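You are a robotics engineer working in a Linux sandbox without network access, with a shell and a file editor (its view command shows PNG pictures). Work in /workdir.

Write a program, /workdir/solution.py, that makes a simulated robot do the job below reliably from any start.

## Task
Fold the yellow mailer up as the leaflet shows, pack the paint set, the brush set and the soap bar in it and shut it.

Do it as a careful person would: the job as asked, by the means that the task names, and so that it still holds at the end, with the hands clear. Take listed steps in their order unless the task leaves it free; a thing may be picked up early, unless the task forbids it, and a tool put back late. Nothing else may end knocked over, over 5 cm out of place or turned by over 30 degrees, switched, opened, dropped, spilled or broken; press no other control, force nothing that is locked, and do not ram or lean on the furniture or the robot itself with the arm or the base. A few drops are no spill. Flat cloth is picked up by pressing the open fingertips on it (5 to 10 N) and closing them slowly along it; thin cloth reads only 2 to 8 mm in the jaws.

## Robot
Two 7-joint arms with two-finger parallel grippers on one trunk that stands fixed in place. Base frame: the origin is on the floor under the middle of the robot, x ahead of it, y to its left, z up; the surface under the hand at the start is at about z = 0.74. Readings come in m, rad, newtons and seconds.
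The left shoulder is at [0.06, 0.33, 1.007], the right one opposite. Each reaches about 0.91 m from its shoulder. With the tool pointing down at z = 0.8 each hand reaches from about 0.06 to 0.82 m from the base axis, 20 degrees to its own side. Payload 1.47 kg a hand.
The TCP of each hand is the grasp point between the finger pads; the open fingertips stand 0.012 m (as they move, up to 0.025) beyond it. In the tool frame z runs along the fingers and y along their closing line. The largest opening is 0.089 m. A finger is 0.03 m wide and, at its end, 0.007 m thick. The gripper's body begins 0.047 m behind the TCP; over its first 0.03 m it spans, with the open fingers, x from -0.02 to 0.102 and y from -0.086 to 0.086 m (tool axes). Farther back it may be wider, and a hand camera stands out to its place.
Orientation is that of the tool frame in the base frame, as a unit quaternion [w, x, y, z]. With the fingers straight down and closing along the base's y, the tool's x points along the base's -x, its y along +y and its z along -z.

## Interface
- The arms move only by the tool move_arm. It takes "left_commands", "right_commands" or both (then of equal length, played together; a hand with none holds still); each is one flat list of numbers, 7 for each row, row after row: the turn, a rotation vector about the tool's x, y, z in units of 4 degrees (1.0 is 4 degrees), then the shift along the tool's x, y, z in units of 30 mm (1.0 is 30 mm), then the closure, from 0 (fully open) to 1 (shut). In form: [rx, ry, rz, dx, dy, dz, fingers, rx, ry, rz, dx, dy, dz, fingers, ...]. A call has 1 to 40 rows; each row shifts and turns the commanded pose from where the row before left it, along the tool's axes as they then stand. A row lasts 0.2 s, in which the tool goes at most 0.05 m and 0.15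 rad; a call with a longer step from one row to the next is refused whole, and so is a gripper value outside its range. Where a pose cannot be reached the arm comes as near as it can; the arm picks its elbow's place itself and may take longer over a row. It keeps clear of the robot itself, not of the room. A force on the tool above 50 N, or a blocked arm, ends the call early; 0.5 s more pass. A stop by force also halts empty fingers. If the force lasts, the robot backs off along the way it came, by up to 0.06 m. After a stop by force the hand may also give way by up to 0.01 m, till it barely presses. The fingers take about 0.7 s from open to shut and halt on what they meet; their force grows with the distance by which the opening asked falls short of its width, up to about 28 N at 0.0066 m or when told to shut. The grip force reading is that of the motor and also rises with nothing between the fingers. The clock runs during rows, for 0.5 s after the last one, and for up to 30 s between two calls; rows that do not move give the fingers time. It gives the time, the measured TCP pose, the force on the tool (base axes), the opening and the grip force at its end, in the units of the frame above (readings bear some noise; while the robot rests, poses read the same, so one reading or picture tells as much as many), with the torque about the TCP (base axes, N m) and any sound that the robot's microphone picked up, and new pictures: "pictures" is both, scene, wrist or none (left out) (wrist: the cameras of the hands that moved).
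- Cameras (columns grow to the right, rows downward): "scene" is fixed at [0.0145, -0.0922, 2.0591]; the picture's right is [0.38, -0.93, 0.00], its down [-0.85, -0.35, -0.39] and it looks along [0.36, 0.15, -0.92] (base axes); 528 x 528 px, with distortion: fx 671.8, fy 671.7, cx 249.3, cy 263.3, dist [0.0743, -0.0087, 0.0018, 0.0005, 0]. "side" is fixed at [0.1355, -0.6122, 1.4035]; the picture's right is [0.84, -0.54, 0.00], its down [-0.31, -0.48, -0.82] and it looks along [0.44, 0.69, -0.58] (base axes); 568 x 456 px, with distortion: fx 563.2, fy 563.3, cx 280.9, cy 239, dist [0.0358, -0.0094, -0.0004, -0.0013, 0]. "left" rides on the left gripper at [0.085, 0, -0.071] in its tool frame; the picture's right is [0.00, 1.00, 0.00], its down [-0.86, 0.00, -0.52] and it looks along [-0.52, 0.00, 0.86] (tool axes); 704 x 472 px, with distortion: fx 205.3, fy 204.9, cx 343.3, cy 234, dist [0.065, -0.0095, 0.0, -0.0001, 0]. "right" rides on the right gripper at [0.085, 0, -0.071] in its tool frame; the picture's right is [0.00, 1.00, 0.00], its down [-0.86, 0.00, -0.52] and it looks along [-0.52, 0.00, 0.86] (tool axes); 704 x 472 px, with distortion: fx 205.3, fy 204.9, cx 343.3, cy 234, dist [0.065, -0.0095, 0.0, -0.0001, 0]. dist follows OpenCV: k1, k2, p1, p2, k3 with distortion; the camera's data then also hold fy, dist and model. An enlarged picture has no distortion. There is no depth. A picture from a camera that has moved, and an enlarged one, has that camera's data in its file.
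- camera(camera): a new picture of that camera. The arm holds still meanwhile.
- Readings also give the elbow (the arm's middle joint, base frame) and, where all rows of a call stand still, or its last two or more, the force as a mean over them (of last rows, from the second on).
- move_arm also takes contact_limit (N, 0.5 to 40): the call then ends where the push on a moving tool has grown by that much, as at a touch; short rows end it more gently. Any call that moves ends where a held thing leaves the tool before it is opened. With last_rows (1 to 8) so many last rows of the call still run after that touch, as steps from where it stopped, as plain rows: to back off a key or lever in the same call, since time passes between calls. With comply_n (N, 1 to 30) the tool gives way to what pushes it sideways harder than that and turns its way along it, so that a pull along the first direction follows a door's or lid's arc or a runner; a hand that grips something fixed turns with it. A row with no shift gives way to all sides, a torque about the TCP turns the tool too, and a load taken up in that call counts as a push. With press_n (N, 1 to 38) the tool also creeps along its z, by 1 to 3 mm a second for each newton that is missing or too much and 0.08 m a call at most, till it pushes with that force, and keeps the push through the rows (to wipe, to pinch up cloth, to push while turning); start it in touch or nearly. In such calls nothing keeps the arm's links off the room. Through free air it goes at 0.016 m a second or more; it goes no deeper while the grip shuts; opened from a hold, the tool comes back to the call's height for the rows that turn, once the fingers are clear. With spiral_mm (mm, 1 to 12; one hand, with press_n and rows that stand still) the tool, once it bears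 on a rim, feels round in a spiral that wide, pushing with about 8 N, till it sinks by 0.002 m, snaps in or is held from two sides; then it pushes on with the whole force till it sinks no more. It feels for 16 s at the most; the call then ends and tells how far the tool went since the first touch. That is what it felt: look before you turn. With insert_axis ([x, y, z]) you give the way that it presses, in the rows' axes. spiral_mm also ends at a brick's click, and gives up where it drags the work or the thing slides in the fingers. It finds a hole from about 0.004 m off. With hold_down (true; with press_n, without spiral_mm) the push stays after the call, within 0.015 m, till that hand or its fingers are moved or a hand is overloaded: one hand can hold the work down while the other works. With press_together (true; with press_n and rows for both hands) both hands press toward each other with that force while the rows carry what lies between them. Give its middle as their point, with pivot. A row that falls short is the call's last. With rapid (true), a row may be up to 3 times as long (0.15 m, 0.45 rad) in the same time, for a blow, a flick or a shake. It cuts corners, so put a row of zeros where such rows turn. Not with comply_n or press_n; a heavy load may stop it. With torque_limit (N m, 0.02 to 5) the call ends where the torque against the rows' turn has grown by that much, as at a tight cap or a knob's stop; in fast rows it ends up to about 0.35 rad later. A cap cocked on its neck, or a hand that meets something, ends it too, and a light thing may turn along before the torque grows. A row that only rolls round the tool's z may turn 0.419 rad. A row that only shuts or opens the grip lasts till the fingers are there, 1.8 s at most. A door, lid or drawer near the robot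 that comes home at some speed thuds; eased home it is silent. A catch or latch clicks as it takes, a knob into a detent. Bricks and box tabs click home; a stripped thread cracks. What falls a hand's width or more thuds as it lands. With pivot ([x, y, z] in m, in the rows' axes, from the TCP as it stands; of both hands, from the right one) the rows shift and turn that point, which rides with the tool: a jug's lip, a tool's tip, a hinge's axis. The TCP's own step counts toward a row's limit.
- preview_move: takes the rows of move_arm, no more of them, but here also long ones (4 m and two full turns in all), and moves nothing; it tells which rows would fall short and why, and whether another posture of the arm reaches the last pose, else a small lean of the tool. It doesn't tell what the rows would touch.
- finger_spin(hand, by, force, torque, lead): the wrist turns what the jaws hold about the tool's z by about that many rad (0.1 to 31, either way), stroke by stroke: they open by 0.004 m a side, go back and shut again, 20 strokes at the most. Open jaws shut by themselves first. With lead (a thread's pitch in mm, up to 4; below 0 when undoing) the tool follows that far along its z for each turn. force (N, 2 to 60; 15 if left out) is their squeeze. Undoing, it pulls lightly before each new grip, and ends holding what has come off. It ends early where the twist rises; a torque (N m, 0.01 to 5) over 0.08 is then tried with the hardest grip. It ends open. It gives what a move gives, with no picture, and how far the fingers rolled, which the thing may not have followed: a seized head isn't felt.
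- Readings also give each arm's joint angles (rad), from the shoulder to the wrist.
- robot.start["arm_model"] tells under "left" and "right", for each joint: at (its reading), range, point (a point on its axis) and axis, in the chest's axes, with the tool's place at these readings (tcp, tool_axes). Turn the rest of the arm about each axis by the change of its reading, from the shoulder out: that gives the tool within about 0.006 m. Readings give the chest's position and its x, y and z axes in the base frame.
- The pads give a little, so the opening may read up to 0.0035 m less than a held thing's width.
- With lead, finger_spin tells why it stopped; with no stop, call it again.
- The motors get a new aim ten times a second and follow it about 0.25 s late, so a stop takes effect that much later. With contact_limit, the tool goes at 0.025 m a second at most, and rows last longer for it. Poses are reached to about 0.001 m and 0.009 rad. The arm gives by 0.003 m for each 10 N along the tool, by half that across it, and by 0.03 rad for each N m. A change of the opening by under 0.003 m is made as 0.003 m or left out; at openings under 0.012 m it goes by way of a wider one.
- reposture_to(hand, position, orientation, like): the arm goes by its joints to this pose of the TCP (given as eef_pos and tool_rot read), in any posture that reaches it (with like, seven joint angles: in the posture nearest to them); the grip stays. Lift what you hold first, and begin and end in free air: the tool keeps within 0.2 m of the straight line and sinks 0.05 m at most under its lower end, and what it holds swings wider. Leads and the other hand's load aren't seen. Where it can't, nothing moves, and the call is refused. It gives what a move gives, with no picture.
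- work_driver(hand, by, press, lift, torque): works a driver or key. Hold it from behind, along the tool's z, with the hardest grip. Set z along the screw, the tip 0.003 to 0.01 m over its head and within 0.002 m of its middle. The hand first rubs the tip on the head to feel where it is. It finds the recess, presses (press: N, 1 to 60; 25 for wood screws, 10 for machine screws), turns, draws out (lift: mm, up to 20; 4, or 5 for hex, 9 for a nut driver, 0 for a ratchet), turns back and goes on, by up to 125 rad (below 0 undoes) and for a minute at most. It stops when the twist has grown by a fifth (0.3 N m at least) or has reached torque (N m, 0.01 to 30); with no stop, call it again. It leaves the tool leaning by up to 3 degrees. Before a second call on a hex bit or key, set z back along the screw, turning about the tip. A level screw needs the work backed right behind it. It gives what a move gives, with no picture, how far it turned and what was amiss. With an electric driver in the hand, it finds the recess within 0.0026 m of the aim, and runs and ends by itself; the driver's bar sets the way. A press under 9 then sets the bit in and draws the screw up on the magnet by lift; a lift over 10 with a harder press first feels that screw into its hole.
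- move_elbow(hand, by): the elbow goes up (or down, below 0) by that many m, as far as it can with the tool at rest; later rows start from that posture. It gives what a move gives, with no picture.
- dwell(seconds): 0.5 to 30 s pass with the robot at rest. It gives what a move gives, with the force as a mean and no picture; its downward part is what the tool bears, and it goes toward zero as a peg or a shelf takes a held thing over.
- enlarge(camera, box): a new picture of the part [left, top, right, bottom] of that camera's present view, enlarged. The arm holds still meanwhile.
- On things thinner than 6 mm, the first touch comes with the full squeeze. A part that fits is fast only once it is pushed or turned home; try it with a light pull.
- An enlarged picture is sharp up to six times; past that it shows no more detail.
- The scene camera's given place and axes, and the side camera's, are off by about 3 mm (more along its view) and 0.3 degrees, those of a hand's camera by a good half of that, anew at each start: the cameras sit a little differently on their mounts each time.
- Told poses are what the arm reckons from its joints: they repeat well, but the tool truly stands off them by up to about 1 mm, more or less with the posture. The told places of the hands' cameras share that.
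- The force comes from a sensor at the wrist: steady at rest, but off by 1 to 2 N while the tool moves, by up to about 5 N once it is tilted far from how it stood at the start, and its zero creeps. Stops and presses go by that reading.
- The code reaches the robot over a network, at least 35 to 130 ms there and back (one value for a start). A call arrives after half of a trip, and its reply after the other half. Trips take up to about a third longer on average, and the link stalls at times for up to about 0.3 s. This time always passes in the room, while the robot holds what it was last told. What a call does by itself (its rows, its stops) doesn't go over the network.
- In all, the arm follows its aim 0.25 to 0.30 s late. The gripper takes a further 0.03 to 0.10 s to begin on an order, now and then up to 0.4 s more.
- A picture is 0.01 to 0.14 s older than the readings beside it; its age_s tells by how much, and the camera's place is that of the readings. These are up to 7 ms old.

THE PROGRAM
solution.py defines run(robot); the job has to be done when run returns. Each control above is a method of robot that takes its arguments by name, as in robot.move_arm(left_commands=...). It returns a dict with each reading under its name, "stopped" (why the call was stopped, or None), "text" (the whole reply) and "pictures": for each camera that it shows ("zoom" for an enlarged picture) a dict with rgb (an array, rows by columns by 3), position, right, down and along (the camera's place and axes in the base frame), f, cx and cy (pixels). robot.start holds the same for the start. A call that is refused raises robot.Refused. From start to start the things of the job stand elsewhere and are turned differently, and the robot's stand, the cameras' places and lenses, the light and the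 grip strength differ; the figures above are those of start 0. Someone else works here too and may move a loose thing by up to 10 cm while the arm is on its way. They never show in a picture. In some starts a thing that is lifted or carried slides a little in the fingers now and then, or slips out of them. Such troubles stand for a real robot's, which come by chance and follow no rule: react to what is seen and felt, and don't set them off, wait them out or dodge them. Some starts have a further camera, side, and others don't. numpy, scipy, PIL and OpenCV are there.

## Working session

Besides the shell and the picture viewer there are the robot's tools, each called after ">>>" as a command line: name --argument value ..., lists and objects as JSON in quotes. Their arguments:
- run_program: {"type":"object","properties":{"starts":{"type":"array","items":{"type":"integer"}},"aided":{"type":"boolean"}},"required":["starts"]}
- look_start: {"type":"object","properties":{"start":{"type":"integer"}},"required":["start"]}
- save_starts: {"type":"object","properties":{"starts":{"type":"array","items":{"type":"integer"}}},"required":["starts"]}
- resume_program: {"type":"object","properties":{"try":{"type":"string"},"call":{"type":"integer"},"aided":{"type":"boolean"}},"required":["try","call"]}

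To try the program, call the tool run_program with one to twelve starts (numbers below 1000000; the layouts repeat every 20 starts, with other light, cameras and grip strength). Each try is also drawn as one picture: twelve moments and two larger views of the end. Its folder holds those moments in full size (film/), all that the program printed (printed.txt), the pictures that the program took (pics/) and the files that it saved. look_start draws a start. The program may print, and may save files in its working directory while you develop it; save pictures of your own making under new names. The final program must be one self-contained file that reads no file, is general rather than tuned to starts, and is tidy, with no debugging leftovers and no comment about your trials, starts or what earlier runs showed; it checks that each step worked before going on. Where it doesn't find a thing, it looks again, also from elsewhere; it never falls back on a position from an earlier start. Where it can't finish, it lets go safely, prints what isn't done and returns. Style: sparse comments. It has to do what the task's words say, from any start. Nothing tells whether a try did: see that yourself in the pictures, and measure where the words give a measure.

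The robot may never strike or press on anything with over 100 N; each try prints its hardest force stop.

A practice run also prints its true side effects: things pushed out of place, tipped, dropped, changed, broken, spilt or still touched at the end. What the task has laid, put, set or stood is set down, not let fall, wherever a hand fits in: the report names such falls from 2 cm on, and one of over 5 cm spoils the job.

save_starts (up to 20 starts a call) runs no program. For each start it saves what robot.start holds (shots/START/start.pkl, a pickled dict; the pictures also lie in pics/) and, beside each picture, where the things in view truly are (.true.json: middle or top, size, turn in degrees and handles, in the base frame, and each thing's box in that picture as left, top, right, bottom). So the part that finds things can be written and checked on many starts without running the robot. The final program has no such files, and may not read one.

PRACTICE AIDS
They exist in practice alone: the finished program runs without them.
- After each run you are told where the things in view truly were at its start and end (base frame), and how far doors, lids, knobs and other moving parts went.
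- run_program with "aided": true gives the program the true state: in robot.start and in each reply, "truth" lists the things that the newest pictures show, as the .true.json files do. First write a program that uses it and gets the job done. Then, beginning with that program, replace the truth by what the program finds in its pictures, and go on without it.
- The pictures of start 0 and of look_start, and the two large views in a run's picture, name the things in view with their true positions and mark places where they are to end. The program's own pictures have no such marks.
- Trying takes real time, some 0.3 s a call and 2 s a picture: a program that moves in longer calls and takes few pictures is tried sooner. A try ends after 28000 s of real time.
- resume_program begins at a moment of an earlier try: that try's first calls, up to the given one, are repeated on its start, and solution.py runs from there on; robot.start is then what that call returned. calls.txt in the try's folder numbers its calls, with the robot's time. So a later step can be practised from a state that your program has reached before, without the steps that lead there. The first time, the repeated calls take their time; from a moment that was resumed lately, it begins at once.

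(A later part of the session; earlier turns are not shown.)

```bash
cd /workdir && cat src/fold.py src/job.py src/dev.py
```

```text
FRONT = vec(-61.5, 0, CARD / 2)
BACK = vec(61.5, 0, CARD / 2)


def front_grip(angle, v, height=33, lean=0, gap=0, side=-1):
    """A hand astride the front wall, in the mailer's frame."""
    up = -X * cos(angle) + Z * sin(angle)
    return Pose(FRONT + up * height + Y * v, aim(-up * cos(lean) - side * Y * sin(lean), side * Y), gap)


def back_grip(angle, gap=0):
    """The left hand astride the back wall's corner, over the ear, in the mailer's frame."""
    up = X * cos(angle) + Z * sin(angle)
    return Pose(BACK + up * 57 + Y * 77, aim(-Y * cos(14) - up * sin(14), up), gap)


def pitched(angle):
    return about(vec(-61.5, 0, 0), -Y, angle)


def leading(R, toward):
    """How far the corner of the shut fingertips stands out in a direction."""
    return np.abs(toward @ R[:, :2]) @ [16, 7]


def ear_push(side, end, angle, wall=80):
    """Shut fingertips against an ear's outer face; end is -1 at the front wall and 1 at the back wall."""
    up = end * X * cos(wall) + Z * sin(wall)
    inward = -end * X * sin(wall) + Z * cos(wall)
    along = side * Y * cos(angle) + inward * sin(angle)
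    outer = side * Y * sin(angle) - inward * cos(angle)
    R = aim(-Z - side * Y * 0.8 + X * max(end, 0) * min(angle + 20, 120) / 300, side * Y)
    touch = vec(end * 61.5, side * 90.3, CARD / 2) + up * 17 + along * 45
    return Pose(touch + outer * (leading(R, outer) + CARD / 2), R, 0)


def floor_hold(side):
    return Pose([-7, 37 * side, CARD], aim(-Z - side * Y * 0.17, side * Y), 30)


def side_jaws(side, inner, lean, gap):
    """Jaws across a side wall; inner is the inner finger's tip, as (outward, up) from the floor's crease."""
    out = side * Y
    across = out * cos(lean) - Z * sin(lean)
    tip = vec(-6, 93 * side, CARD / 2) + out * inner[0] + Z * inner[1]
    return Pose(tip + across * gap / 2, aim(-out * sin(lean) - Z * cos(lean), -X), gap)


def side_raise(side, angle):
    lean = np.interp(angle, [20, 90], [50, 45])
    return side_jaws(side, (113 * cos(angle) + 7 * sin(angle), 113 * sin(angle) - 7 * cos(angle)), lean, 0)


def side_roll(side, angle):
    lean = np.interp(angle, [60, 90, 120, 150, 175], [45, 30, 15, 5, 0])
    off = CARD / 2 + 7 * max(0, cos(angle + lean))
    inner = (-7 * sin(angle / 2) - 46 * sin(angle) + off * cos(angle), 63 + 7 * cos(angle / 2) + 46 * cos(angle) + off * sin(angle))
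    outer = np.interp(angle, [60, 90, 150, 175], [10, 6, 5, 1.5])
    return side_jaws(side, inner, lean, max(0, outer - inner[0]) / cos(lean))


def ear_press(side, part):
    return Pose([5 - 5 * part, 95 * side, 68 - 16 * part], aim(-Z, side * Y), 58 - 30 * part)


def side_pinch(side, middle, gap):
    return side_jaws(side, (middle - gap / 2, 9.5), 0, gap)


LID = vec(61.5, 0, 63 + CARD / 2)


def lid_frame(angle):
    """x runs from the lid's hinge to its front, z out of its outer face; the angle is 0 upright and 90 shut."""
    along = Z * cos(angle) - X * sin(angle)
    return Pose(LID, np.column_stack([along, -Y, np.cross(along, -Y)]))


def wing_grip(side, fold, lid, gap=0):
    frame = lid_frame(lid)
    along, outer = frame.R[:, 0], frame.R[:, 2]
    out = side * Y * cos(fold) - outer * sin(fold)
    return Pose(LID + side * Y * 82.7 + along * 85 + out * 28, aim(-along * cos(11) - out * sin(11), -out), gap)


def tuck_frame(lid, fold):
    return Pose(lid_frame(lid) @ vec(119.5, 0, 0), lid_frame(lid + fold).R)


def tuck_grip(lid, fold, gap=0):
    return tuck_frame(lid, fold) @ Pose([32, -60, 0], aim(Y, -X), gap)


def tuck_jaws(lid, fold):
    """One fingertip on the lid and the other on the tuck flap."""
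    back = lid_frame(lid) @ vec(86, -10, CARD / 2)
    front = tuck_frame(lid, fold) @ vec(38, -10, CARD / 2)
    return Pose((back + front) / 2, aim(np.cross(back - front, -Y), Y), np.linalg.norm(back - front))


def rim_hold(side):
    return Pose([0, 103 * side, 63], aim(-Z - side * Y * 0.27, side * Y), 64)


class Folder(Arms):
    def move(self, hand, path, **how):
        """A move along poses given in the mailer's frame."""
        path = path if isinstance(path, list) else [path]
        return self.go(**{hand: [self.box @ p for p in path]}, **how)

    def approach(self, hand, pose, by=25, height=HIGH, speed=60):
        self.travel(hand, (self.box @ pose).back(by), height)
        self.move(hand, pose, speed=speed)

    def leave(self, hand, by=60, gap=None):
        if gap is not None:
            self.go(**{hand: self.aimed[hand].opened(gap)}, rest=1)
        self.holding.discard(hand)
        self.go(**{hand: self.aimed[hand].back(by)}, speed=120)

    def park(self, hand):
        spot = Pose([380, 400 * SIDE[hand], HIGH], aim(-Z, SIDE[hand] * Y), 0)
        self.travel(hand, spot)
        if abs(self.last[hand + "_joint angles"][2]) > 0.7:
            self.reposture(hand, spot, [-0.2, -0.6, 0, 2.2, 0, 1.5, 1.4])

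    def press(self, hand, force):
        for _ in range(4):
            missing = force - self.force(hand)[2]
            if missing > 3:
                self.go(**{hand: self.aimed[hand].moved(-Z * missing / 2.8)}, speed=20, rest=1)

    def take_front(self, hand, angle=84):
        grip = front_grip(angle, 42 * SIDE[hand], lean=12, gap=40, side=SIDE[hand])
        self.approach(hand, grip, 50, speed=120)
        self.move(hand, grip.opened(0), rest=3)

    def fold_ears(self, hand):
        side = SIDE[hand]
        for end, most in ((1, 157), (-1, 150)):
            self.approach(hand, ear_push(side, end, -20), 60, HIGH if end > 0 else 100, 100)
            self.move(hand, [ear_push(side, end, a) for a in steps(-20, most, 12)], speed=70, rest=10)
            eased = ear_push(side, end, most - 30)
            self.move(hand, [eased, eased.back(70)], speed=100)

    def crease_side(self, hand):
        """Rolls the mailer onto the far side flap, so that the flap stays off the table."""
        side = -SIDE[hand]
        grip = self.box.inverse() @ self.aimed[hand]
        rolls = [about(vec(0, 93 * side, 0), -side * X, a) @ grip for a in np.linspace(0, 60, 9)]
        self.move(hand, rolls[1:], speed=120, rest=5)
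        self.move(hand, rolls[-2::-1], speed=120)

    def roll_side(self, hand, braced):
        side, holder = SIDE[hand], OTHER[hand]
        self.approach(holder, floor_hold(-side), 10, 100, 25)
        self.press(holder, 18)
        first = side_raise(side, 10).moved(side * Y * 30)
        self.reposture(hand, self.box @ first.moved(Z * 150 + side * Y * 30), [-1.6, 1.3, 1.2, 2.45, -0.7, 0.7, -2.9])
        self.move(hand, first.moved(Z * 25))
        self.move(hand, [first] + [side_raise(side, a) for a in np.arange(10, 91, 10)], speed=70)
        self.move(hand, [side_roll(side, a) for a in steps(0, 85, 10)], speed=40)
        if not braced:
            self.travel(holder, self.box @ ear_press(-side, 0).moved(Z * 5), 90)
            self.move(holder, [ear_press(-side, t) for t in np.linspace(0, 1, 6)], speed=15)
        self.move(hand, [side_roll(side, a) for a in steps(85, 155, 10)] + [side_pinch(side, -11.5, 31)], speed=40)
        self.move(hand, [side_pinch(side, -4 - max(gap - 10, 0) * 0.4, gap) for gap in (24, 20, 16, 12, 8, 0)], rest=3)
        self.note("pinched", hand)
        self.move(hand, side_pinch(side, -9, 32), speed=30)
        self.leave(hand, 70)
        self.leave(holder, 70)
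        self.move(hand, [Pose([-4, 89 * side, z], DOWN, 0) for z in (82, 80, 78, 76, 66)], speed=30)
        self.press(hand, 34)
        self.note("seated", hand)
        self.leave(hand, 50)

    def fold_wings(self):
        for hand, side in SIDE.items():
            self.approach(hand, wing_grip(side, 0, 0, 50), 50)
        both = lambda pairs: {h: [self.box @ wing_grip(s, *p) for p in pairs] for h, s in SIDE.items()}
        self.go(**both([(0, 0)]), rest=4)
        self.note("wings gripped", "left", "right")
        self.go(**both([(a, 0) for a in steps(0, 94, 8)]), speed=80)
        self.note("wings folded", "left", "right")
        self.go(**both([(94, a) for a in steps(0, 55, 5)]), speed=80, rest=10)
        self.note("lid lowered", "left", "right")
        self.go(**{h: self.aimed[h].opened(16) for h in SIDE}, rest=1)
        self.go(**{h: self.aimed[h].back(50) for h in SIDE}, speed=80)

    def crease_tuck(self):
        self.approach("right", rim_hold(-1), 25, speed=25)
        self.press("right", 16)
        self.approach("left", tuck_grip(50, 0, 60), 70, speed=100)
        self.move("left", tuck_grip(52, 0), rest=4)
        self.note("tuck gripped", "left")
        self.move("left", [tuck_grip(52, a) for a in steps(0, 86, 8)], speed=80, rest=10)
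        self.note("tuck folded", "left")
        self.move("left", [tuck_grip(52, a) for a in steps(86, 55, 8)], speed=80)
        self.leave("left", 60, 24)

    def tuck_in(self):
        self.approach("left", tuck_jaws(56, 45), 50)
        self.note("astride", "left")
        self.move("left", [tuck_jaws(56, a) for a in steps(45, 109, 8)], speed=40, rest=1)
        self.note("tuck 109", "left")
        self.move("left", [tuck_jaws(a, 109) for a in steps(56, 66, 3)], speed=30, rest=1)
        self.note("lid 66", "left")
        self.leave("left", 40, 75)


import pickle
np.set_printoptions(precision=1, suppress=True, linewidth=200)
def _log(s, hands, stopped):
    s.ncalls = getattr(s, 'ncalls', 0)
    for h in hands:
        m = s.pose(h); a = s.aimed[h]; e = m.tcp() - a.tcp(); ea = np.degrees(Rotation.from_matrix(a.R.T @ m.R).magnitude())
        for l in s.last['text'].split('\n'):
            if l.startswith(h + ' hand') and 'stopped' not in l: print(f' #{NC[0]}', l[:190], s.last[h + '_joint angles'])
        if VERB[0] or stopped or np.linalg.norm(e) > 12 or ea > 4:
            print(f" #{NC[0]} t{s.last['clock']:.0f} {h[0]} {m.p} e{e} a{ea:.1f} F{s.force(h)} T{np.array(s.last[h+'_torque'])*10} g{s.gap(h):.1f} {(stopped or '')[:110]}")
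            pass
VERB = [False]; NC = [0]; TR = {}
Arms.log = _log
_call = Arms.call
def _c(s, name, **kw):
    NC[0] += 1; r = _call(s, name, **kw); _take(r); return r
def _take(r):
    for t in r.get('truth') or []: TR[t['name'].replace('yellow mailer ', '')] = t
Arms.call = _c
def truth(arms, tag='', cams='scene'):
    keep = {k: v for k, v in TR.items() if 'now' not in v}; TR.clear(); TR.update(keep)
    for c in cams.split(','): arms.call('camera', camera=c)
    sh = lambda n: ''.join(w[0] for w in n.split()) if ' ' in n else n
    m = TR['yellow mailer']; c = (np.array(m['centre']) - TABLE) * 1e3
    print('==', tag, f'#{NC[0]}', c, m['yaw'] + 90, m['tilt'], ' '.join(f"{sh(n)}:{t['now']:.0f}" for n, t in sorted(TR.items()) if 'now' in t))
    return flat(c[0], c[1], m['yaw'] + 90)
def keep(arms, name, **more):
    pickle.dump(dict(aimed={h: (p.p, p.R, p.gap) for h, p in arms.aimed.items()}, n=NC[0], **{k: (v.p, v.R, v.gap) if isinstance(v, Pose) else v for k, v in more.items()}), open(f'/workdir/state_{name}.pkl', 'wb'))
    print('kept', name, 'at call', NC[0])
def _note(s, tag, *hands):
    if hands: print('  ', tag, *[f"{h[0]} {(s.box.inverse() @ s.pose(h)).p} g{s.gap(h):.1f} F{s.force(h)}" for h in hands], *[l for l in s.last['text'].split('\n') if re.search('sound|click|heard|thud', l)])
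    if NOTE[0]: truth(s, tag, NOTE[0])
NOTE = ['scene']; Arms.note = _note
def item(name):
    t = TR[name]; c = (np.array(t['centre']) - TABLE) * 1e3
    return flat(c[0], c[1], t['yaw'])
def run(robot):
    A = Folder(robot)
    try: trial(A)
    except Trouble as e: print('TROUBLE', e); truth(A, 'end', 'scene')
```

```bash
cd /workdir && cat /tmp/common.py /tmp/x1.py /tmp/x2.py /tmp/m.py; ls dev; tail -60 solution.py
```

```text
def pick(A, hand, name, width, twist=0, height=HIGH):
    it = item(name); k = SIDE[hand]
    ax = turn(Z, twist) @ it.R[:, 0]
    cam = ax * np.sign(ax @ vec(-.5, k, 0))
    g = Pose(it.p + Z * (TR[name]['size'][2] * 1e3 - 9), aim(-Z, cam), width + 24)
    A.travel(hand, g.back(40), height); A.go(**{hand: g}, speed=60); F = A.force(hand)
    A.go(**{hand: g.opened(width - 3)}, rest=4)
    A.go(**{hand: A.aimed[hand].back(30)}, rest=3); print('grip', name, A.gap(hand), A.last[hand + '_grip_force'], A.force(hand) - F)
def pack(A):
    for name, w, hand, u, v, z, cam in (('soap bar', 40, 'left', -8, -32, 11.6, -X), ('paint set', 52, 'left', 2, 25, 11.6, -X), ('brush set', 30, 'right', -14, 0, 27.6, -Y)):
        k = SIDE[hand]
        pick(A, hand, name, w)
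        d = Pose(vec(u, v, z), aim(-Z, cam), w - 3)
        A.go(**{hand: A.aimed[hand].moved(Z * 5)})
        A.travel(hand, A.box @ Pose(vec(-20, 270 * k, 45), aim(-Z, k * Y)), 45)
        A.travel(hand, A.box @ Pose(vec(-20, 200 * k, 90), d.R), 90)
        A.move(hand, [Pose(vec(-20, v, 90), d.R), Pose(vec(u, v, 80), d.R), d.moved(Z * 12)], speed=100)
        r = A.move(hand, d.moved(-Z * 2), speed=25, options=dict(contact_limit=4))
        A.go(**{hand: A.aimed[hand].opened(w + 4)}, rest=2); A.note('put ' + str(r)[:20], hand)
        A.leave(hand, 80); A.move(hand, Pose(vec(-30, v, 150), d.R))
        A.park(hand)
        A.box = truth(A, name, 'scene'); t = TR[name]; print(A.box.inverse() @ ((np.array(t['centre']) - TABLE) * 1e3), t['yaw'], t['tilt'])
def run(robot):
    A = Arms(robot); edge = 273
    A.go(left=Pose([350, 330, 300], aim(-Z, -Y)), right=Pose([350, -280, 300], aim(-Z, Y)), speed=240)
    box = truth(A, 'start')
    hold = Pose([25, 40, CARD], aim(-Z - X * .2, X), 70)
    A.travel('left', (box @ hold).moved(Z * 8))
    VERB[0] = True
    A.go(left=(box @ hold).moved(-Z * 3.5), speed=25, rest=1)
    box = flat(edge + 124.5 - 32, 20, 0)
    A.go(left=(box @ hold).moved(-Z * 3.5), speed=60, spin=15, rest=1)
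    box = truth(A, 'dragged')
    def scoop(a, push, gap):
        R = front_grip(65, 0).R; n = X * sin(65) + Z * cos(65)
        rim = FRONT + 63 * (-X * cos(a) + Z * sin(a)) - Y * 45
        return box @ Pose(rim + R[:, 2] * 24 + n * (gap / 2 + push), R, gap)
    A.travel('right', scoop(0, -14, 80).back(40), 120)
    A.go(right=scoop(0, -14, 80), speed=80)
    A.go(right=scoop(0, 2, 80), speed=25)
    A.go(right=[scoop(a, 2, 80 - a * .8) for a in steps(0, 30, 5)], speed=40)
    truth(A, '30')
    A.go(right=[scoop(a, 1, 80 - a * .8) for a in steps(30, 65, 5)], speed=40)
    truth(A, '65')
    A.go(right=box @ front_grip(65, -45, gap=8), speed=30)
    A.go(right=box @ front_grip(65, -45), rest=3)
    A.go(left=A.aimed['left'].moved(Z * 30), speed=60)
    A.travel('left', Pose([450, 330, 250], aim(-Z, X), 40))
    box = truth(A, 'gripped')
    box = flat(edge + 145, 20, 0).moved(Z * 1.5)
    A.go(right=box @ front_grip(65, -45), speed=80)
    A.go(right=[box @ front_grip(a, -45) for a in steps(65, 136, 7)], speed=80)
    truth(A, '136')
    for i in range(4):
        A.dwell(30); print(A.last['right_torque'], A.force('right'))
    VERB[0] = False
    A.go(right=[box @ front_grip(t, -45) for t in steps(136, 80, 7)], speed=80, rest=2)
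    truth(A, '80')
def trial(A):
    A.aimed['right'].gap = 0
    box = flat(421, 18, 0)
    grip = box.inverse() @ A.aimed['right']; print(grip.p)
    hinge = box @ FRONT
    def hang(p): return Pose(Z * 362.5 * sin(p)) @ about(hinge, Y, p) @ box
    F0 = A.force('right')
    A.go(right=[hang(p) @ about(FRONT, Y, -p * .3) @ grip for p in steps(0, 28, 4)], speed=120)
    print(A.force('right') - F0)
    truth(A, 'hang'); up = hang(28)
    print(TR['back wall']['centre'], up @ vec(93, 0, 1.3), TR['yellow mailer']['centre'], up.p)
    VERB[0] = True
    A.travel('left', (up @ back_grip(0, 50)).back(100), 200)
    A.call('camera', camera='left')
    A.go(left=up @ back_grip(0, 50), speed=80)
    A.call('camera', camera='left'); truth(A, 'astride', 'side')
    A.go(left=up @ back_grip(0, 0), rest=4)
    print(A.last['text'][-300:])
    truth(A, 'gripped', 'side')
    # lower together, folding the back wall
    A.go(right=[hang(p) @ about(FRONT, Y, -p * .3) @ grip for p in steps(28, 0, 3)], left=[hang(p) @ back_grip((28 - p) * 2.8) for p in steps(28, 0, 3)], speed=100)
    truth(A, 'down', 'side')
    A.go(right=A.aimed['right'].opened(30), rest=1)
    A.go(right=A.aimed['right'].back(60))
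    A.travel('right', Pose([380, -300, 200], aim(-Z, Y), 30))
    truth(A, 'free', 'side')
    print(A.last['left_joint angles'])
    A.go(left=[box @ pitched((a - 78) * .15) @ back_grip(a) for a in steps(78, 136, 6)], speed=100)
    print(A.last['left_joint angles'])
    truth(A, '136', 'side')
    A.dwell(25)
    A.go(left=[box @ pitched(max(0, a - 90) * .18) @ back_grip(a) for a in steps(136, 88, 6)], speed=100)
    A.go(left=A.aimed['left'].opened(40), rest=1)
    A.go(left=A.aimed['left'].back(100))
    truth(A, 'done', 'side,scene')
import sys; sys.path.insert(0,'/workdir/dev')
import model as M
exec(open('/workdir/src/core.py').read()+open('/workdir/src/fold.py').read())
g.py
lib.py
log
mk
model.py
rect.py
show.py
top.py
Arms.log = _log
_call = Arms.call
def _c(s, name, **kw):
    NC[0] += 1; r = _call(s, name, **kw); _take(r); return r
def _take(r):
    for t in r.get('truth') or []: TR[t['name'].replace('yellow mailer ', '')] = t
Arms.call = _c
def truth(arms, tag='', cams='scene'):
    keep = {k: v for k, v in TR.items() if 'now' not in v}; TR.clear(); TR.update(keep)
    for c in cams.split(','): arms.call('camera', camera=c)
    sh = lambda n: ''.join(w[0] for w in n.split()) if ' ' in n else n
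    m = TR['yellow mailer']; c = (np.array(m['centre']) - TABLE) * 1e3
    print('==', tag, f'#{NC[0]}', c, m['yaw'] + 90, m['tilt'], ' '.join(f"{sh(n)}:{t['now']:.0f}" for n, t in sorted(TR.items()) if 'now' in t))
    return flat(c[0], c[1], m['yaw'] + 90)
def keep(arms, name, **more):
    pickle.dump(dict(aimed={h: (p.p, p.R, p.gap) for h, p in arms.aimed.items()}, n=NC[0], **{k: (v.p, v.R, v.gap) if isinstance(v, Pose) else v for k, v in more.items()}), open(f'/workdir/state_{name}.pkl', 'wb'))
    print('kept', name, 'at call', NC[0])
def _note(s, tag, *hands):
    if hands: print('  ', tag, *[f"{h[0]} {(s.box.inverse() @ s.pose(h)).p} g{s.gap(h):.1f} F{s.force(h)}" for h in hands], *[l for l in s.last['text'].split('\n') if re.search('sound|click|heard|thud', l)])
    if NOTE[0]: truth(s, tag, NOTE[0])
NOTE = ['scene']; Arms.note = _note
def item(name):
    t = TR[name]; c = (np.array(t['centre']) - TABLE) * 1e3
    return flat(c[0], c[1], t['yaw'])
def run(robot):
    A = Folder(robot)
    try: trial(A)
    except Trouble as e: print('TROUBLE', e); truth(A, 'end', 'scene')
def pick(A, hand, name, width, twist=0, height=HIGH):
    it = item(name); k = SIDE[hand]
    ax = turn(Z, twist) @ it.R[:, 0]
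    cam = ax * np.sign(ax @ vec(-.5, k, 0))
    g = Pose(it.p + Z * (TR[name]['size'][2] * 1e3 - 9), aim(-Z, cam), width + 24)
    A.travel(hand, g.back(40), height); A.go(**{hand: g}, speed=60); F = A.force(hand)
    A.go(**{hand: g.opened(width - 3)}, rest=4)
    A.go(**{hand: A.aimed[hand].back(30)}, rest=3); print('grip', name, A.gap(hand), A.last[hand + '_grip_force'], A.force(hand) - F)
def pack(A):
    for name, w, hand, u, v, z, cam in (('soap bar', 40, 'left', -8, -32, 11.6, -X), ('paint set', 52, 'left', 2, 25, 11.6, -X), ('brush set', 30, 'right', -14, 0, 27.6, -Y)):
        k = SIDE[hand]
        pick(A, hand, name, w)
        d = Pose(vec(u, v, z), aim(-Z, cam), w - 3)
        A.go(**{hand: A.aimed[hand].moved(Z * 5)})
        A.travel(hand, A.box @ Pose(vec(-20, 270 * k, 45), aim(-Z, k * Y)), 45)
        A.travel(hand, A.box @ Pose(vec(-20, 200 * k, 90), d.R), 90)
        A.move(hand, [Pose(vec(-20, v, 90), d.R), Pose(vec(u, v, 80), d.R), d.moved(Z * 12)], speed=100)
        r = A.move(hand, d.moved(-Z * 2), speed=25, options=dict(contact_limit=4))
        A.go(**{hand: A.aimed[hand].opened(w + 4)}, rest=2); A.note('put ' + str(r)[:20], hand)
        A.leave(hand, 80); A.move(hand, Pose(vec(-30, v, 150), d.R))
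        A.park(hand)
        A.box = truth(A, name, 'scene'); t = TR[name]; print(A.box.inverse() @ ((np.array(t['centre']) - TABLE) * 1e3), t['yaw'], t['tilt'])
def trial(A):
    A.box = truth(A, 'packed', 'scene')
    NOTE[0] = 'side,scene'
    A.fold_wings(); print(A.last['left_joint angles'], A.last['right_joint angles'])
    A.park('left'); A.park('right')
    A.box = truth(A, 'wings done', 'side,scene')
    A.crease_tuck()
    truth(A, 'creased', 'side,scene')
    A.tuck_in()
    truth(A, 'tucked', 'side,scene')
```

View /workdir/start0/pics/000_scene.png

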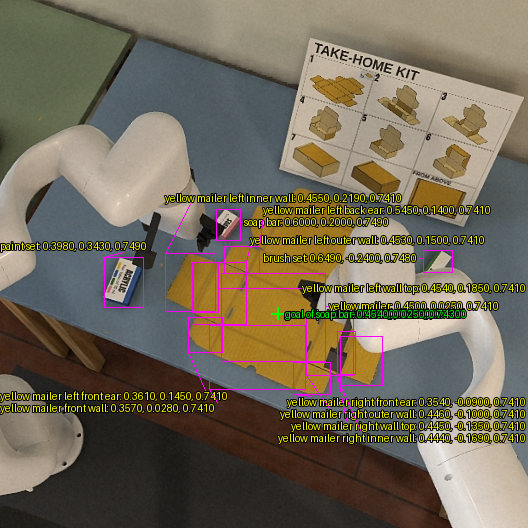

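```bash
cd /workdir && cat dev/model.py dev/show.py dev/top.py dev/log; ls runs; ls runs/033_start0 runs/033_start0/pics; dev/log 033 | tail -50; nproc; free -g
```

```text
import pickle, numpy as np, cv2
from scipy.spatial.transform import Rotation as Rot
from scipy.optimize import least_squares
exec(open('/workdir/dev/lib.py').read())
def rect(u0, u1, v0, v1): return [(u0, v0), (u1, v0), (u1, v1), (u0, v1)]
def blank():
    P = {'floor': (None, None, None, rect(-61.5, 61.5, -93, 93)),
         'front': ('floor', -61.5, (-1, 0), rect(-124.5, -61.5, -90.5, 90.5)),
         'back': ('floor', 61.5, (1, 0), rect(61.5, 124.5, -90.5, 90.5)),
         'lid': ('back', 124.5, (1, 0), rect(124.5, 244, -82.7, 82.7)),
         'tuck': ('lid', 244, (1, 0), [(244, -77.2), (281, -77.2), (295, -71.3), (301, -57.2), (301, 57.2), (295, 71.3), (281, 77.2), (244, 77.2)])}
    ear = [(65, 90.3), (122, 90.3), (120, 122), (106.5, 147), (65, 147)]
    wing = [(128, 82.7), (238, 82.7), (218.5, 135.5), (178, 135.5), (160, 121), (141, 107), (130.5, 92)]
    for n, k in (('L', 1), ('R', -1)):
        m = lambda q, j=1: [(j * u, k * v) for u, v in q]
        P['fear' + n] = ('front', 90.3 * k, (0, k), m(ear, -1)); P['bear' + n] = ('back', 90.3 * k, (0, k), m(ear))
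        P['outer' + n] = ('floor', 93 * k, (0, k), m(rect(-62.8, 62.8, 93, 156)))
        P['top' + n] = ('outer' + n, 156 * k, (0, k), m(rect(-60, 60, 156, 163)))
        P['inner' + n] = ('top' + n, 163 * k, (0, k), m([(-58.5, 163), (58.5, 163), (55.5, 225), (-55.5, 225)]))
        P['wing' + n] = ('lid', 82.7 * k, (0, k), m(wing))
    return P
BL = blank()
def fold(a):
    T = {}; out = {}
    for n, (par, at, o, poly) in BL.items():
        M = np.eye(4)
        if par:
            o = np.array([*o, 0.]); h = np.abs(o) * at + [0, 0, 1.3]; R = Rot.from_rotvec(np.cross(o, [0, 0, 1]) * np.radians(a.get(n, 0))).as_matrix()
            M[:3, :3] = R; M[:3, 3] = h - R @ h; M = T[par] @ M
        T[n] = M; out[n] = np.array([(u, v, 1.3) for u, v in poly]) @ M[:3, :3].T + M[:3, 3]
    return T, out
def samples(step=3):
    S = {}
    for n, (_, _, _, poly) in BL.items():
        q = np.array(poly, 'f4'); lo, hi = q.min(0), q.max(0)
        G = [(u, v) for u in np.arange(lo[0], hi[0], step) for v in np.arange(lo[1], hi[1], step) if cv2.pointPolygonTest(q, (float(u), float(v)), False) >= 0]
        for p0, p1 in zip(q, np.roll(q, -1, 0)): G += [tuple(p0 + (p1 - p0) * t) for t in np.linspace(0, 1, int(np.linalg.norm(p1 - p0) / 2) + 2)]
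        S[n] = np.array([(u, v, 1.3) for u, v in G])
    return S
SM = samples()
def gripper(gap):
    """boxes in the frame of the midpoint between the tips (mm)"""
    t = tipz(1 - gap / 88.7); h = gap / 2; B = {}
    for k in (1, -1):
        y = lambda a, b: sorted((k * a, k * b))
        B[f'pad{k}'] = (-16, 16, *y(h, h + 7), -40, 0); B[f'rib{k}'] = (-8, 8, *y(h + 7, h + 14), -44, -8)
        B[f'link{k}'] = (-16, 16, *y(h, (h + 14 + 52 + h * .77) / 2), -61, -44); B[f'knuck{k}'] = (-20, 20, *y(min(h, 20), 52 + h * .77), -70 - t - 15, -61)
    B['body'] = (-27, 27, -52, 52, -t - 100, -t - 47); B['body2'] = (-38, 38, -45, 45, -t - 160, -t - 100)
    B['wrist'] = (-48, 48, -48, 48, -t - 280, -t - 160)
    B['cam'] = (75, 107, -16, 16, -t - 100, -t - 66); B['stalk'] = (35, 95, -12, 12, -t - 130, -t - 95); B['box'] = (-60, -35, -25, 25, -t - 122, -t - 82)
    return B
def corners(b): return np.array([(x, y, z) for x in b[0:2] for y in b[2:4] for z in b[4:6]])
def sdist(b, Q):
    lo = np.array(b[0::2]); hi = np.array(b[1::2]); d = np.maximum(lo - Q, Q - hi)
    return np.linalg.norm(np.maximum(d, 0), axis=1) + np.minimum(d.max(1), 0)
def clear(tip, R, gap, a, M=np.eye(4), lim=12, skip=()):
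    """clearances of gripper parts from panels and table; tip in mm, M moves the mailer"""
    T, _ = fold(a); res = []
    for g, b in gripper(gap).items():
        z = (corners(b) @ R.T + tip)[:, 2].min()
        res.append((z, g, 'table'))
        for n, S in SM.items():
            W = M @ T[n]; res.append((sdist(b, (S @ W[:3, :3].T + W[:3, 3] - tip) @ R).min() - 1.3, g, n))
    return ' '.join(f'{g}/{n}:{d:.0f}' for d, g, n in sorted(res) if d < lim and not any(g.startswith(s) for s in skip))
def between(t1, R1, g1, t2, R2, g2):
    best = (1e9,)
    for n2, b2 in gripper(g2).items():
        Q = np.stack(np.meshgrid(*[np.linspace(b2[2 * i], b2[2 * i + 1], 6) for i in range(3)]), -1).reshape(-1, 3) @ R2.T + t2
        for n1, b1 in gripper(g1).items(): best = min(best, (round(sdist(b1, (Q - t1) @ R1).min()), n1, n2))
    return best
AM = pickle.load(open('/workdir/shots/0/start.pkl', 'rb'))['arm_model']
def fk(h, q):
    m = AM[h]; R = np.eye(3); p = np.zeros(3); pts = []
    for a, c, d in zip(m['axis'], m['point'], q - np.array(m['at'])):
        pts.append(R @ c + p); Q = Rot.from_rotvec(np.array(a) / np.linalg.norm(a) * d).as_matrix(); p = p + R @ (c - Q @ c); R = R @ Q
    return R @ m['tcp'] + p + [0, 0, 1.007], R @ np.array(m['tool_axes']).T, np.array(pts) + [0, 0, 1.007]
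def ik(h, p, R, q0=None):
    m = AM[h]; q0 = np.array(m['at']) if q0 is None else q0; lo, hi = np.array(m['range']).T
    def f(q):
        P, Q, _ = fk(h, q); return np.r_[P - p, .2 * Rot.from_matrix(Q @ R.T).as_rotvec(), .002 * (q - q0)]
    r = least_squares(f, np.clip(q0, lo + 1e-3, hi - 1e-3), bounds=(lo, hi), max_nfev=60)
    return r.x, np.linalg.norm(r.fun[:6]) * 1e3
def hom(R=np.eye(3), about=(0, 0, 0), shift=(0, 0, 0)):
    M = np.eye(4); M[:3, :3] = R; M[:3, 3] = np.array(about) - R @ about + shift; return M
import sys,glob
from PIL import Image
# show.py RUNNO [pattern] [cols] [size] : montage of a run's pictures -> /tmp/a.png
d=sorted(glob.glob(f'/workdir/runs/{int(sys.argv[1]):03d}_*'))
fs=[]
for x in d:
  for p in (sys.argv[2] if len(sys.argv)>2 else '*zoom').split(','): fs+=sorted(glob.glob(f'{x}/pics/{p}.png'))
c=int(sys.argv[3]) if len(sys.argv)>3 else 3; S=int(sys.argv[4]) if len(sys.argv)>4 else 440
if len(sys.argv)>5: fs=eval('fs['+sys.argv[5]+']')
ims=[Image.open(f).convert('RGB') for f in fs]
ims=[i.resize((S,int(S*i.height/i.width)),Image.LANCZOS) for i in ims]; H=max(i.height for i in ims)
W=Image.new('RGB',(S*min(c,len(ims)),H*((len(ims)+c-1)//c)))
for k,i in enumerate(ims): W.paste(i,(k%c*S,k//c*H))
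W.save('/tmp/a.png'); print([f.split('/')[-1][:-4] for f in fs])
import pickle,numpy as np,cv2
from PIL import Image
def proj(p,X):
    d=X-p['position']; z=d@p['along']; x=(d@p['right'])/z; y=(d@p['down'])/z
    k=p.get('dist',np.zeros(5)); r=x*x+y*y; f=1+k[0]*r+k[1]*r*r
    return p['f']*(x*f+2*k[2]*x*y+k[3]*(r+2*x*x))+p['cx'],p.get('fy',p['f'])*(y*f+k[2]*(r+2*y*y)+2*k[3]*x*y)+p['cy']
xs=np.arange(1.05,0.0,-.004);ys=np.arange(.65,-.65,-.004)
X=np.stack([xs[:,None]+0*ys,ys+0*xs[:,None],.74+0*xs[:,None]+0*ys],-1)
T=[]
for s in range(20):
    p=pickle.load(open(f'shots/{s}/start.pkl','rb'))['pictures']['scene']
    x,y=proj(p,X); o=cv2.remap(p['rgb'],x.astype('f4'),y.astype('f4'),cv2.INTER_LINEAR)
    for u in (.2,.4,.6,.8): cv2.line(o,(0,int((1.05-u)/.004)),(400,int((1.05-u)/.004)),(255,0,0),1)
    cv2.line(o,(162,0),(162,400),(255,0,0),1); cv2.putText(o,str(s),(2,20),0,.7,(255,255,0),2); T.append(o)
Image.fromarray(np.vstack([np.hstack(T[i:i+5]) for i in range(0,20,5)])).save('/tmp/a.png')
#!/bin/bash
cd /workdir; cat $(ls -d runs/${1:-*}_* | tail -1)/printed.txt
002_start2
003_start2
004_start2
005_start2
006_start2
007_start2
008_start2
009_start2
010_start2
011_start2
012_start2
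013_start2
014_start2
015_start2
016_start0
017_start0
018_start0
019_start0
020_start0
021_start0
022_start0
023_start0
024_start0
025_start0
026_start0
027_start0
028_start0
029_start0
030_start0
031_start0
032_start0
033_start0
runs/033_start0:
calls.txt
film
film.png
pics
printed.txt
solution.py

runs/033_start0/pics:
270_scene.json
270_scene.png
271_scene.json
271_scene.png
277_side.json
277_side.png
278_scene.json
278_scene.png
280_side.json
280_side.png
281_scene.json
281_scene.png
283_side.json
283_side.png
284_scene.json
284_scene.png
289_side.json
289_side.png
290_scene.json
290_scene.png
298_side.json
298_side.png
299_scene.json
299_scene.png
301_side.json
301_side.png
302_scene.json
302_scene.png
306_side.json
306_side.png
307_scene.json
307_scene.png
310_side.json
310_side.png
311_scene.json
311_scene.png
315_side.json
315_side.png
316_scene.json
316_scene.png
318_scene.json
318_scene.png
== packed #1 [430.  16.   1.] 4.0 0 liw:88 llw:1 low:90 lwt:91 lid:-1 rfe:90 riw:89 rlw:0 row:90 rwt:90 tf:0
   wings gripped l [ 61.3 111.3 148.4] g2.7 F[-0.2 -0.5  0. ] r [  62.  -109.9  149.4] g2.7 F[-0.4  0.5 -0.2]
== wings gripped #8 [430.  15.   2.] 4.0 0 liw:88 llw:0 low:90 lwt:91 lid:0 rfe:90 riw:89 rlw:0 row:90 rwt:90 tf:0
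   wings folded l [ 34.1  81.2 148. ] g3.1 F[ 0.1 -2.6  1.8] r [ 34.2 -79.5 149.3] g3.1 F[-0.6  1.4  0. ]
== wings folded #11 [431.  17.   2.] 3.0 0 liw:88 llw:95 low:90 lwt:91 lid:0 rfe:90 riw:89 rlw:93 row:90 rwt:90 tf:0
   lid lowered l [-24.   81.8  89. ] g3.1 F[ 0.1 -2.7  0.2] r [-23.1 -79.2  91.6] g3.1 F[-1.1  2.2  0.4]
== lid lowered #14 [431.  17.   2.] 4.0 0 bw:91 fw:89 liw:88 low:90 lwt:91 lid:53 rfe:90 riw:89 rlw:94 row:90 rwt:90 tf:0
[-0.182, -0.995, 1.508, 2.909, -0.822, 0.195, 2.325] [0.225, -0.168, 0.96, 2.815, -1.768, 0.888, 2.787]
== wings done #20 [431.  17.   1.] 4.0 0 liw:88 llw:82 low:90 lwt:91 lid:26 rfe:90 riw:89 rlw:82 row:90 rwt:90 tf:0
   tuck gripped l [-57.9  61.7 156.9] g0.0 F[-0.8  1.7  0.3]
== tuck gripped #29 [431.  17.   1.] 4.0 0 bw:91 fw:89 liw:88 llw:81 lwt:91 lid:25 rfe:90 riw:89 rlw:81 row:90 rwt:90 tf:0
   tuck folded l [-54.5  61.7 112.6] g0.0 F[-1.1  1.8  0.2]
== tuck folded #32 [431.  17.   1.] 4.0 0 fw:89 liw:88 llw:80 low:90 lwt:91 lid:25 rfe:90 riw:89 rlw:81 row:90 rwt:90
== creased #37 [431.  17.   1.] 4.0 0 bw:91 liw:88 llw:80 low:90 lwt:91 lid:25 rfe:90 riw:89 rlw:80 row:90 rwt:90
   astride l [-43.6  11.3 121.9] g68.7 F[-6.6  2.3 10.5]
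== astride #41 [431.  17.   1.] 4.0 0 bw:88 fw:90 liw:88 llw:88 low:90 lwt:91 lid:57 rfe:90 riw:89 rlw:88 row:90 rwt:91 tf:-14
 #42 t630 l [388.5  25.  109. ] e[-6.2  0.6  5.1] a16.7 F[-2.9  0.8  3.2] T[ 0.2 -1.2 -0.5] g55.8 stopped in row 5 (right hand): the held thing left the tool; the commanded pose is now the measured one
 #43 t632 l [402.8  25.6 103.7] e[ 1.4  0.5 -0.3] a0.3 F[-0.2 -0.5  0.5] T[ 0.4 -0.9  0. ] g43.5 stopped in row 5 (left hand): the held thing left the tool; the commanded pose is now the measured one
   tuck 109 l [-27.5  10.5 103.9] g43.5 F[-0.4 -0.3  0.6]
== tuck 109 #46 [451.  18.   1.] 4.0 0 bw:90 fw:90 liw:88 low:90 lwt:91 lid:62 rfe:90 riw:89 rlw:88 row:90 rwt:90 tf:-3
 #47 left hand out of reach, approached as far as the arm can: row 1 (row 1: joint 7 at its end (1 is at the shoulder); short by 0.005 m and 0.052 rad) [0.824, -0.026, 0.005, 2.477, -0.728, 0.527, 3.081]
 #47 t634 l [402.8  25.6 103.9] e[10.4  1.2 18.3] a10.2 F[-0.5 -0.1  0.7] T[ 0.4 -0.8  0.1] g43.5 
TROUBLE the left hand fell short
== end #48 [451.  18.   1.] 4.0 0 bw:90 fw:90 liw:88 low:90 lwt:91 lid:62 rfe:90 riw:89 rlw:88 row:90 rwt:90 tf:-3
2
               total        used        free      shared  buff/cache   available
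Mem:               3           0           3           0           0           3
Swap:              0           0           0
```

```bash
cd /workdir && python3 dev/show.py 33 '*side' 4 420; cat runs/033_start0/calls.txt | tail -52 | cut -c1-110 | head -30
```

```text
['277_side', '280_side', '283_side', '289_side', '298_side', '301_side', '306_side', '310_side', '315_side']
227 551.7 s move_arm
228 552.7 s move_arm
229 556.1 s move_arm
230 556.1 s camera
231 556.3 s camera
232 562.5 s move_arm
233 564.1 s move_arm
234 570.9 s move_arm
235 572.5 s move_arm
236 574.1 s move_arm
237 574.2 s camera
238 574.3 s camera
239 577.3 s move_arm
240 577.4 s camera
241 577.5 s camera
242 583.2 s move_arm
243 583.3 s camera
244 583.4 s camera
245 585.0 s move_arm
246 587.5 s move_arm
247 592.1 s move_arm
248 596.5 s move_arm
249 596.6 s camera
250 596.7 s camera
251 599.7 s move_arm
252 601.3 s move_arm
253 602.5 s move_arm
254 604.0 s move_arm
255 607.9 s move_arm
256 609.3 s move_arm
```

View /tmp/a.png

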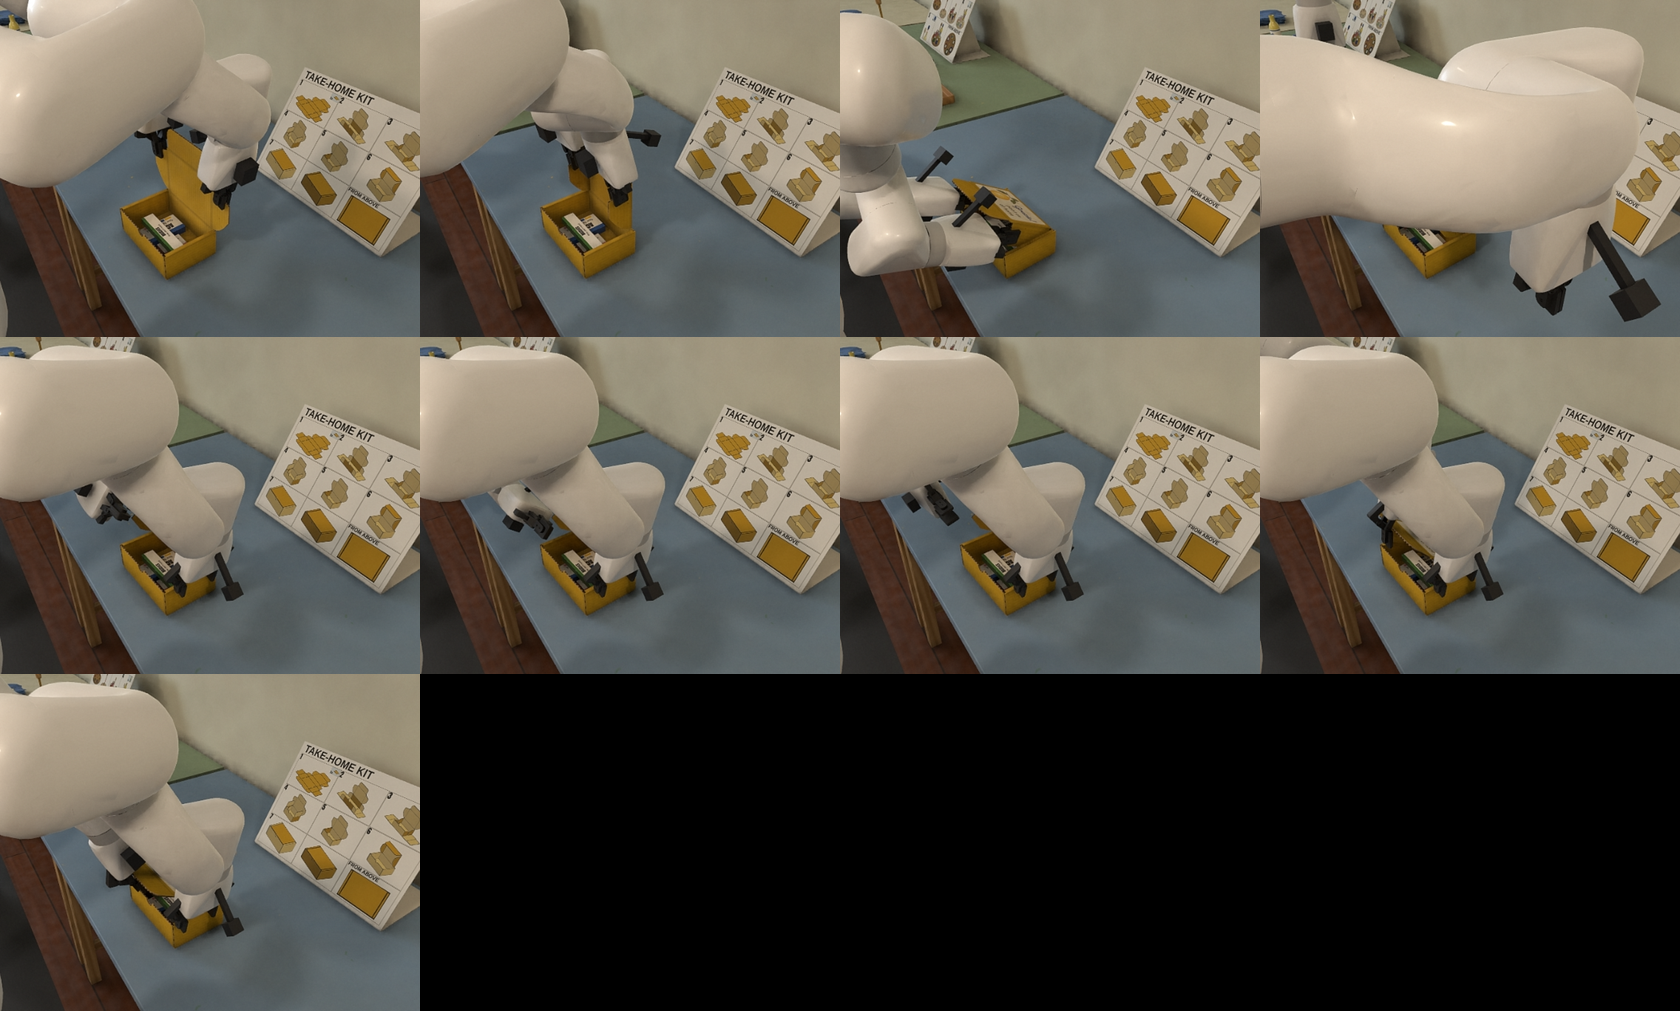

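```bash
cd /workdir && python3 -c "
import pickle,numpy as np
np.set_printoptions(precision=3,suppress=True)
s=pickle.load(open('shots/0/start.pkl','rb'))
for h in ('left','right'):
  m=s['arm_model'][h]
  for i in range(7): print(h,i+1,np.array(m['at'][i]),np.array(m['range'][i]),np.array(m['point'][i]),np.array(m['axis'][i]))
print(s.keys()); print(s['pictures']['scene'].keys())
"; cat shots/0/pics/*scene*.true.json 2>/dev/null | head -c 1500; ls shots/0 shots/0/*
```

```text
left 1 0.66445 [-3.054  3.054] [0.06 0.33 0.  ] [ 0.  0. -1.]
left 2 -0.34715 [-2.025  2.059] [0.06 0.33 0.  ] [0.617 0.787 0.   ]
left 3 -0.2625 [-3.054  3.054] [-0.018  0.392  0.276] [ 0.268 -0.21  -0.94 ]
left 4 2.09422 [-0.052  3.159] [0.027 0.373 0.293] [ 0.403  0.911 -0.088]
left 5 -0.09006 [-3.054  3.054] [0.349 0.232 0.305] [-0.892  0.413  0.185]
left 6 1.38492 [-1.658  3.107] [0.349 0.232 0.305] [0.42  0.907 0.   ]
left 7 -2.70805 [-3.054  3.054] [0.418 0.2   0.208] [ 0.001 -0.     1.   ]
right 1 0.84055 [-3.054  3.054] [ 0.06 -0.33  0.  ] [0. 0. 1.]
right 2 -0.32655 [-2.025  2.059] [ 0.06 -0.33  0.  ] [-0.745  0.667  0.   ]
right 3 -0.19391 [-3.054  3.054] [-0.003 -0.4    0.278] [-0.214 -0.239  0.947]
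right 4 2.04692 [-0.052  3.159] [ 0.037 -0.37   0.294] [-0.609  0.79   0.062]
right 5 -0.06213 [-3.054  3.054] [ 0.316 -0.158  0.318] [ 0.777  0.611 -0.154]
right 6 1.41494 [-1.658  3.107] [ 0.316 -0.158  0.318] [-0.618  0.786  0.   ]
right 7 -2.47505 [-3.054  3.054] [ 0.376 -0.111  0.221] [ 0.001  0.001 -1.   ]
dict_keys(['stopped', 'text', 'clock', 'left_eef_pos', 'left_tool_rot', 'left_ft_force', 'left_torque', 'left_finger_gap', 'left_grip_force', 'left_joint angles', 'left_elbow', 'right_eef_pos', 'right_tool_rot', 'right_ft_force', 'right_torque', 'right_finger_gap', 'right_grip_force', 'right_joint angles', 'right_elbow', 'chest position', 'chest axes', 'pictures', 'arm_model'])
dict_keys(['position', 'right', 'down', 'along', 'f', 'cx', 'cy', 'fy', 'dist', 'model', 'age_s', 'rgb'])
{"time_s": 0.0, "things": [{"name": "yellow mailer", "centre": [0.45, 0.025, 0.741], "size": [0.186, 0.123, 0.003], "yaw": -92.0, "tilt": 0, "foot_top_z": [0.74, 0.743], "box": [221, 273, 325, 361]}, {"name": "paint set", "centre": [0.398, 0.343, 0.749], "size": [0.092, 0.052, 0.018], "yaw": -175.0, "tilt": 0, "foot_top_z": [0.74, 0.758], "box": [104, 257, 143, 307]}, {"name": "yellow mailer inside", "top": [0.454, 0.025, 0.743], "size": [0.142, 0.096], "yaw": -92.0}, {"name": "brush set", "centre": [0.649, -0.24, 0.748], "size": [0.128, 0.03, 0.016], "yaw": -14.0, "tilt": 0, "foot_top_z": [0.74, 0.756], "box": [423, 250, 452, 272]}, {"name": "soap bar", "centre": [0.6, 0.2, 0.749], "size": [0.056, 0.04, 0.018], "yaw": 167.0, "tilt": 0, "foot_top_z": [0.74, 0.758], "box": [216, 209, 240, 240]}, {"name": "yellow mailer left wall top", "centre": [0.454, 0.185, 0.741], "moves": "turns", "axis": [1.0, -0.03, 0.0], "pivot": [0.454, 0.181, 0.741], "now": 0.0, "shut_open": [90.0, 0.0], "box":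 [192, 262, 218, 312]}, {"name": "yellow mailer left inner wall", "centre": [0.455, 0.219, 0.741], "handles": [[0.456, 0.242, 0.741]], "moves": "turns", "axis": [1.0, -0.03, 0.0], "pivot": [0.455, 0.188, 0.741], "now": 0.0, "shut_open": [90.0, 0.0], "box": [165, 253, 215, 311]}, {"name": "yellow mailer left outer wall", "centre": [0.453, 0.15, 0.741], "moves": "turns", "axis": [1.0, -0.03, 0.0], "pivot": [0.452, 0.118, 0.741], "now": 0.0, "shut_open": [90.0, 0.0], "box": [193, 262, 246, 324]}, {shots/0/start.pkl

shots/0:
pics
start.pkl

shots/0/pics:
000_left.json
000_left.png
000_left.true.json
000_right.json
000_right.png
000_right.true.json
000_scene.json
000_scene.png
000_scene.true.json
000_side.json
000_side.png
000_side.true.json
```

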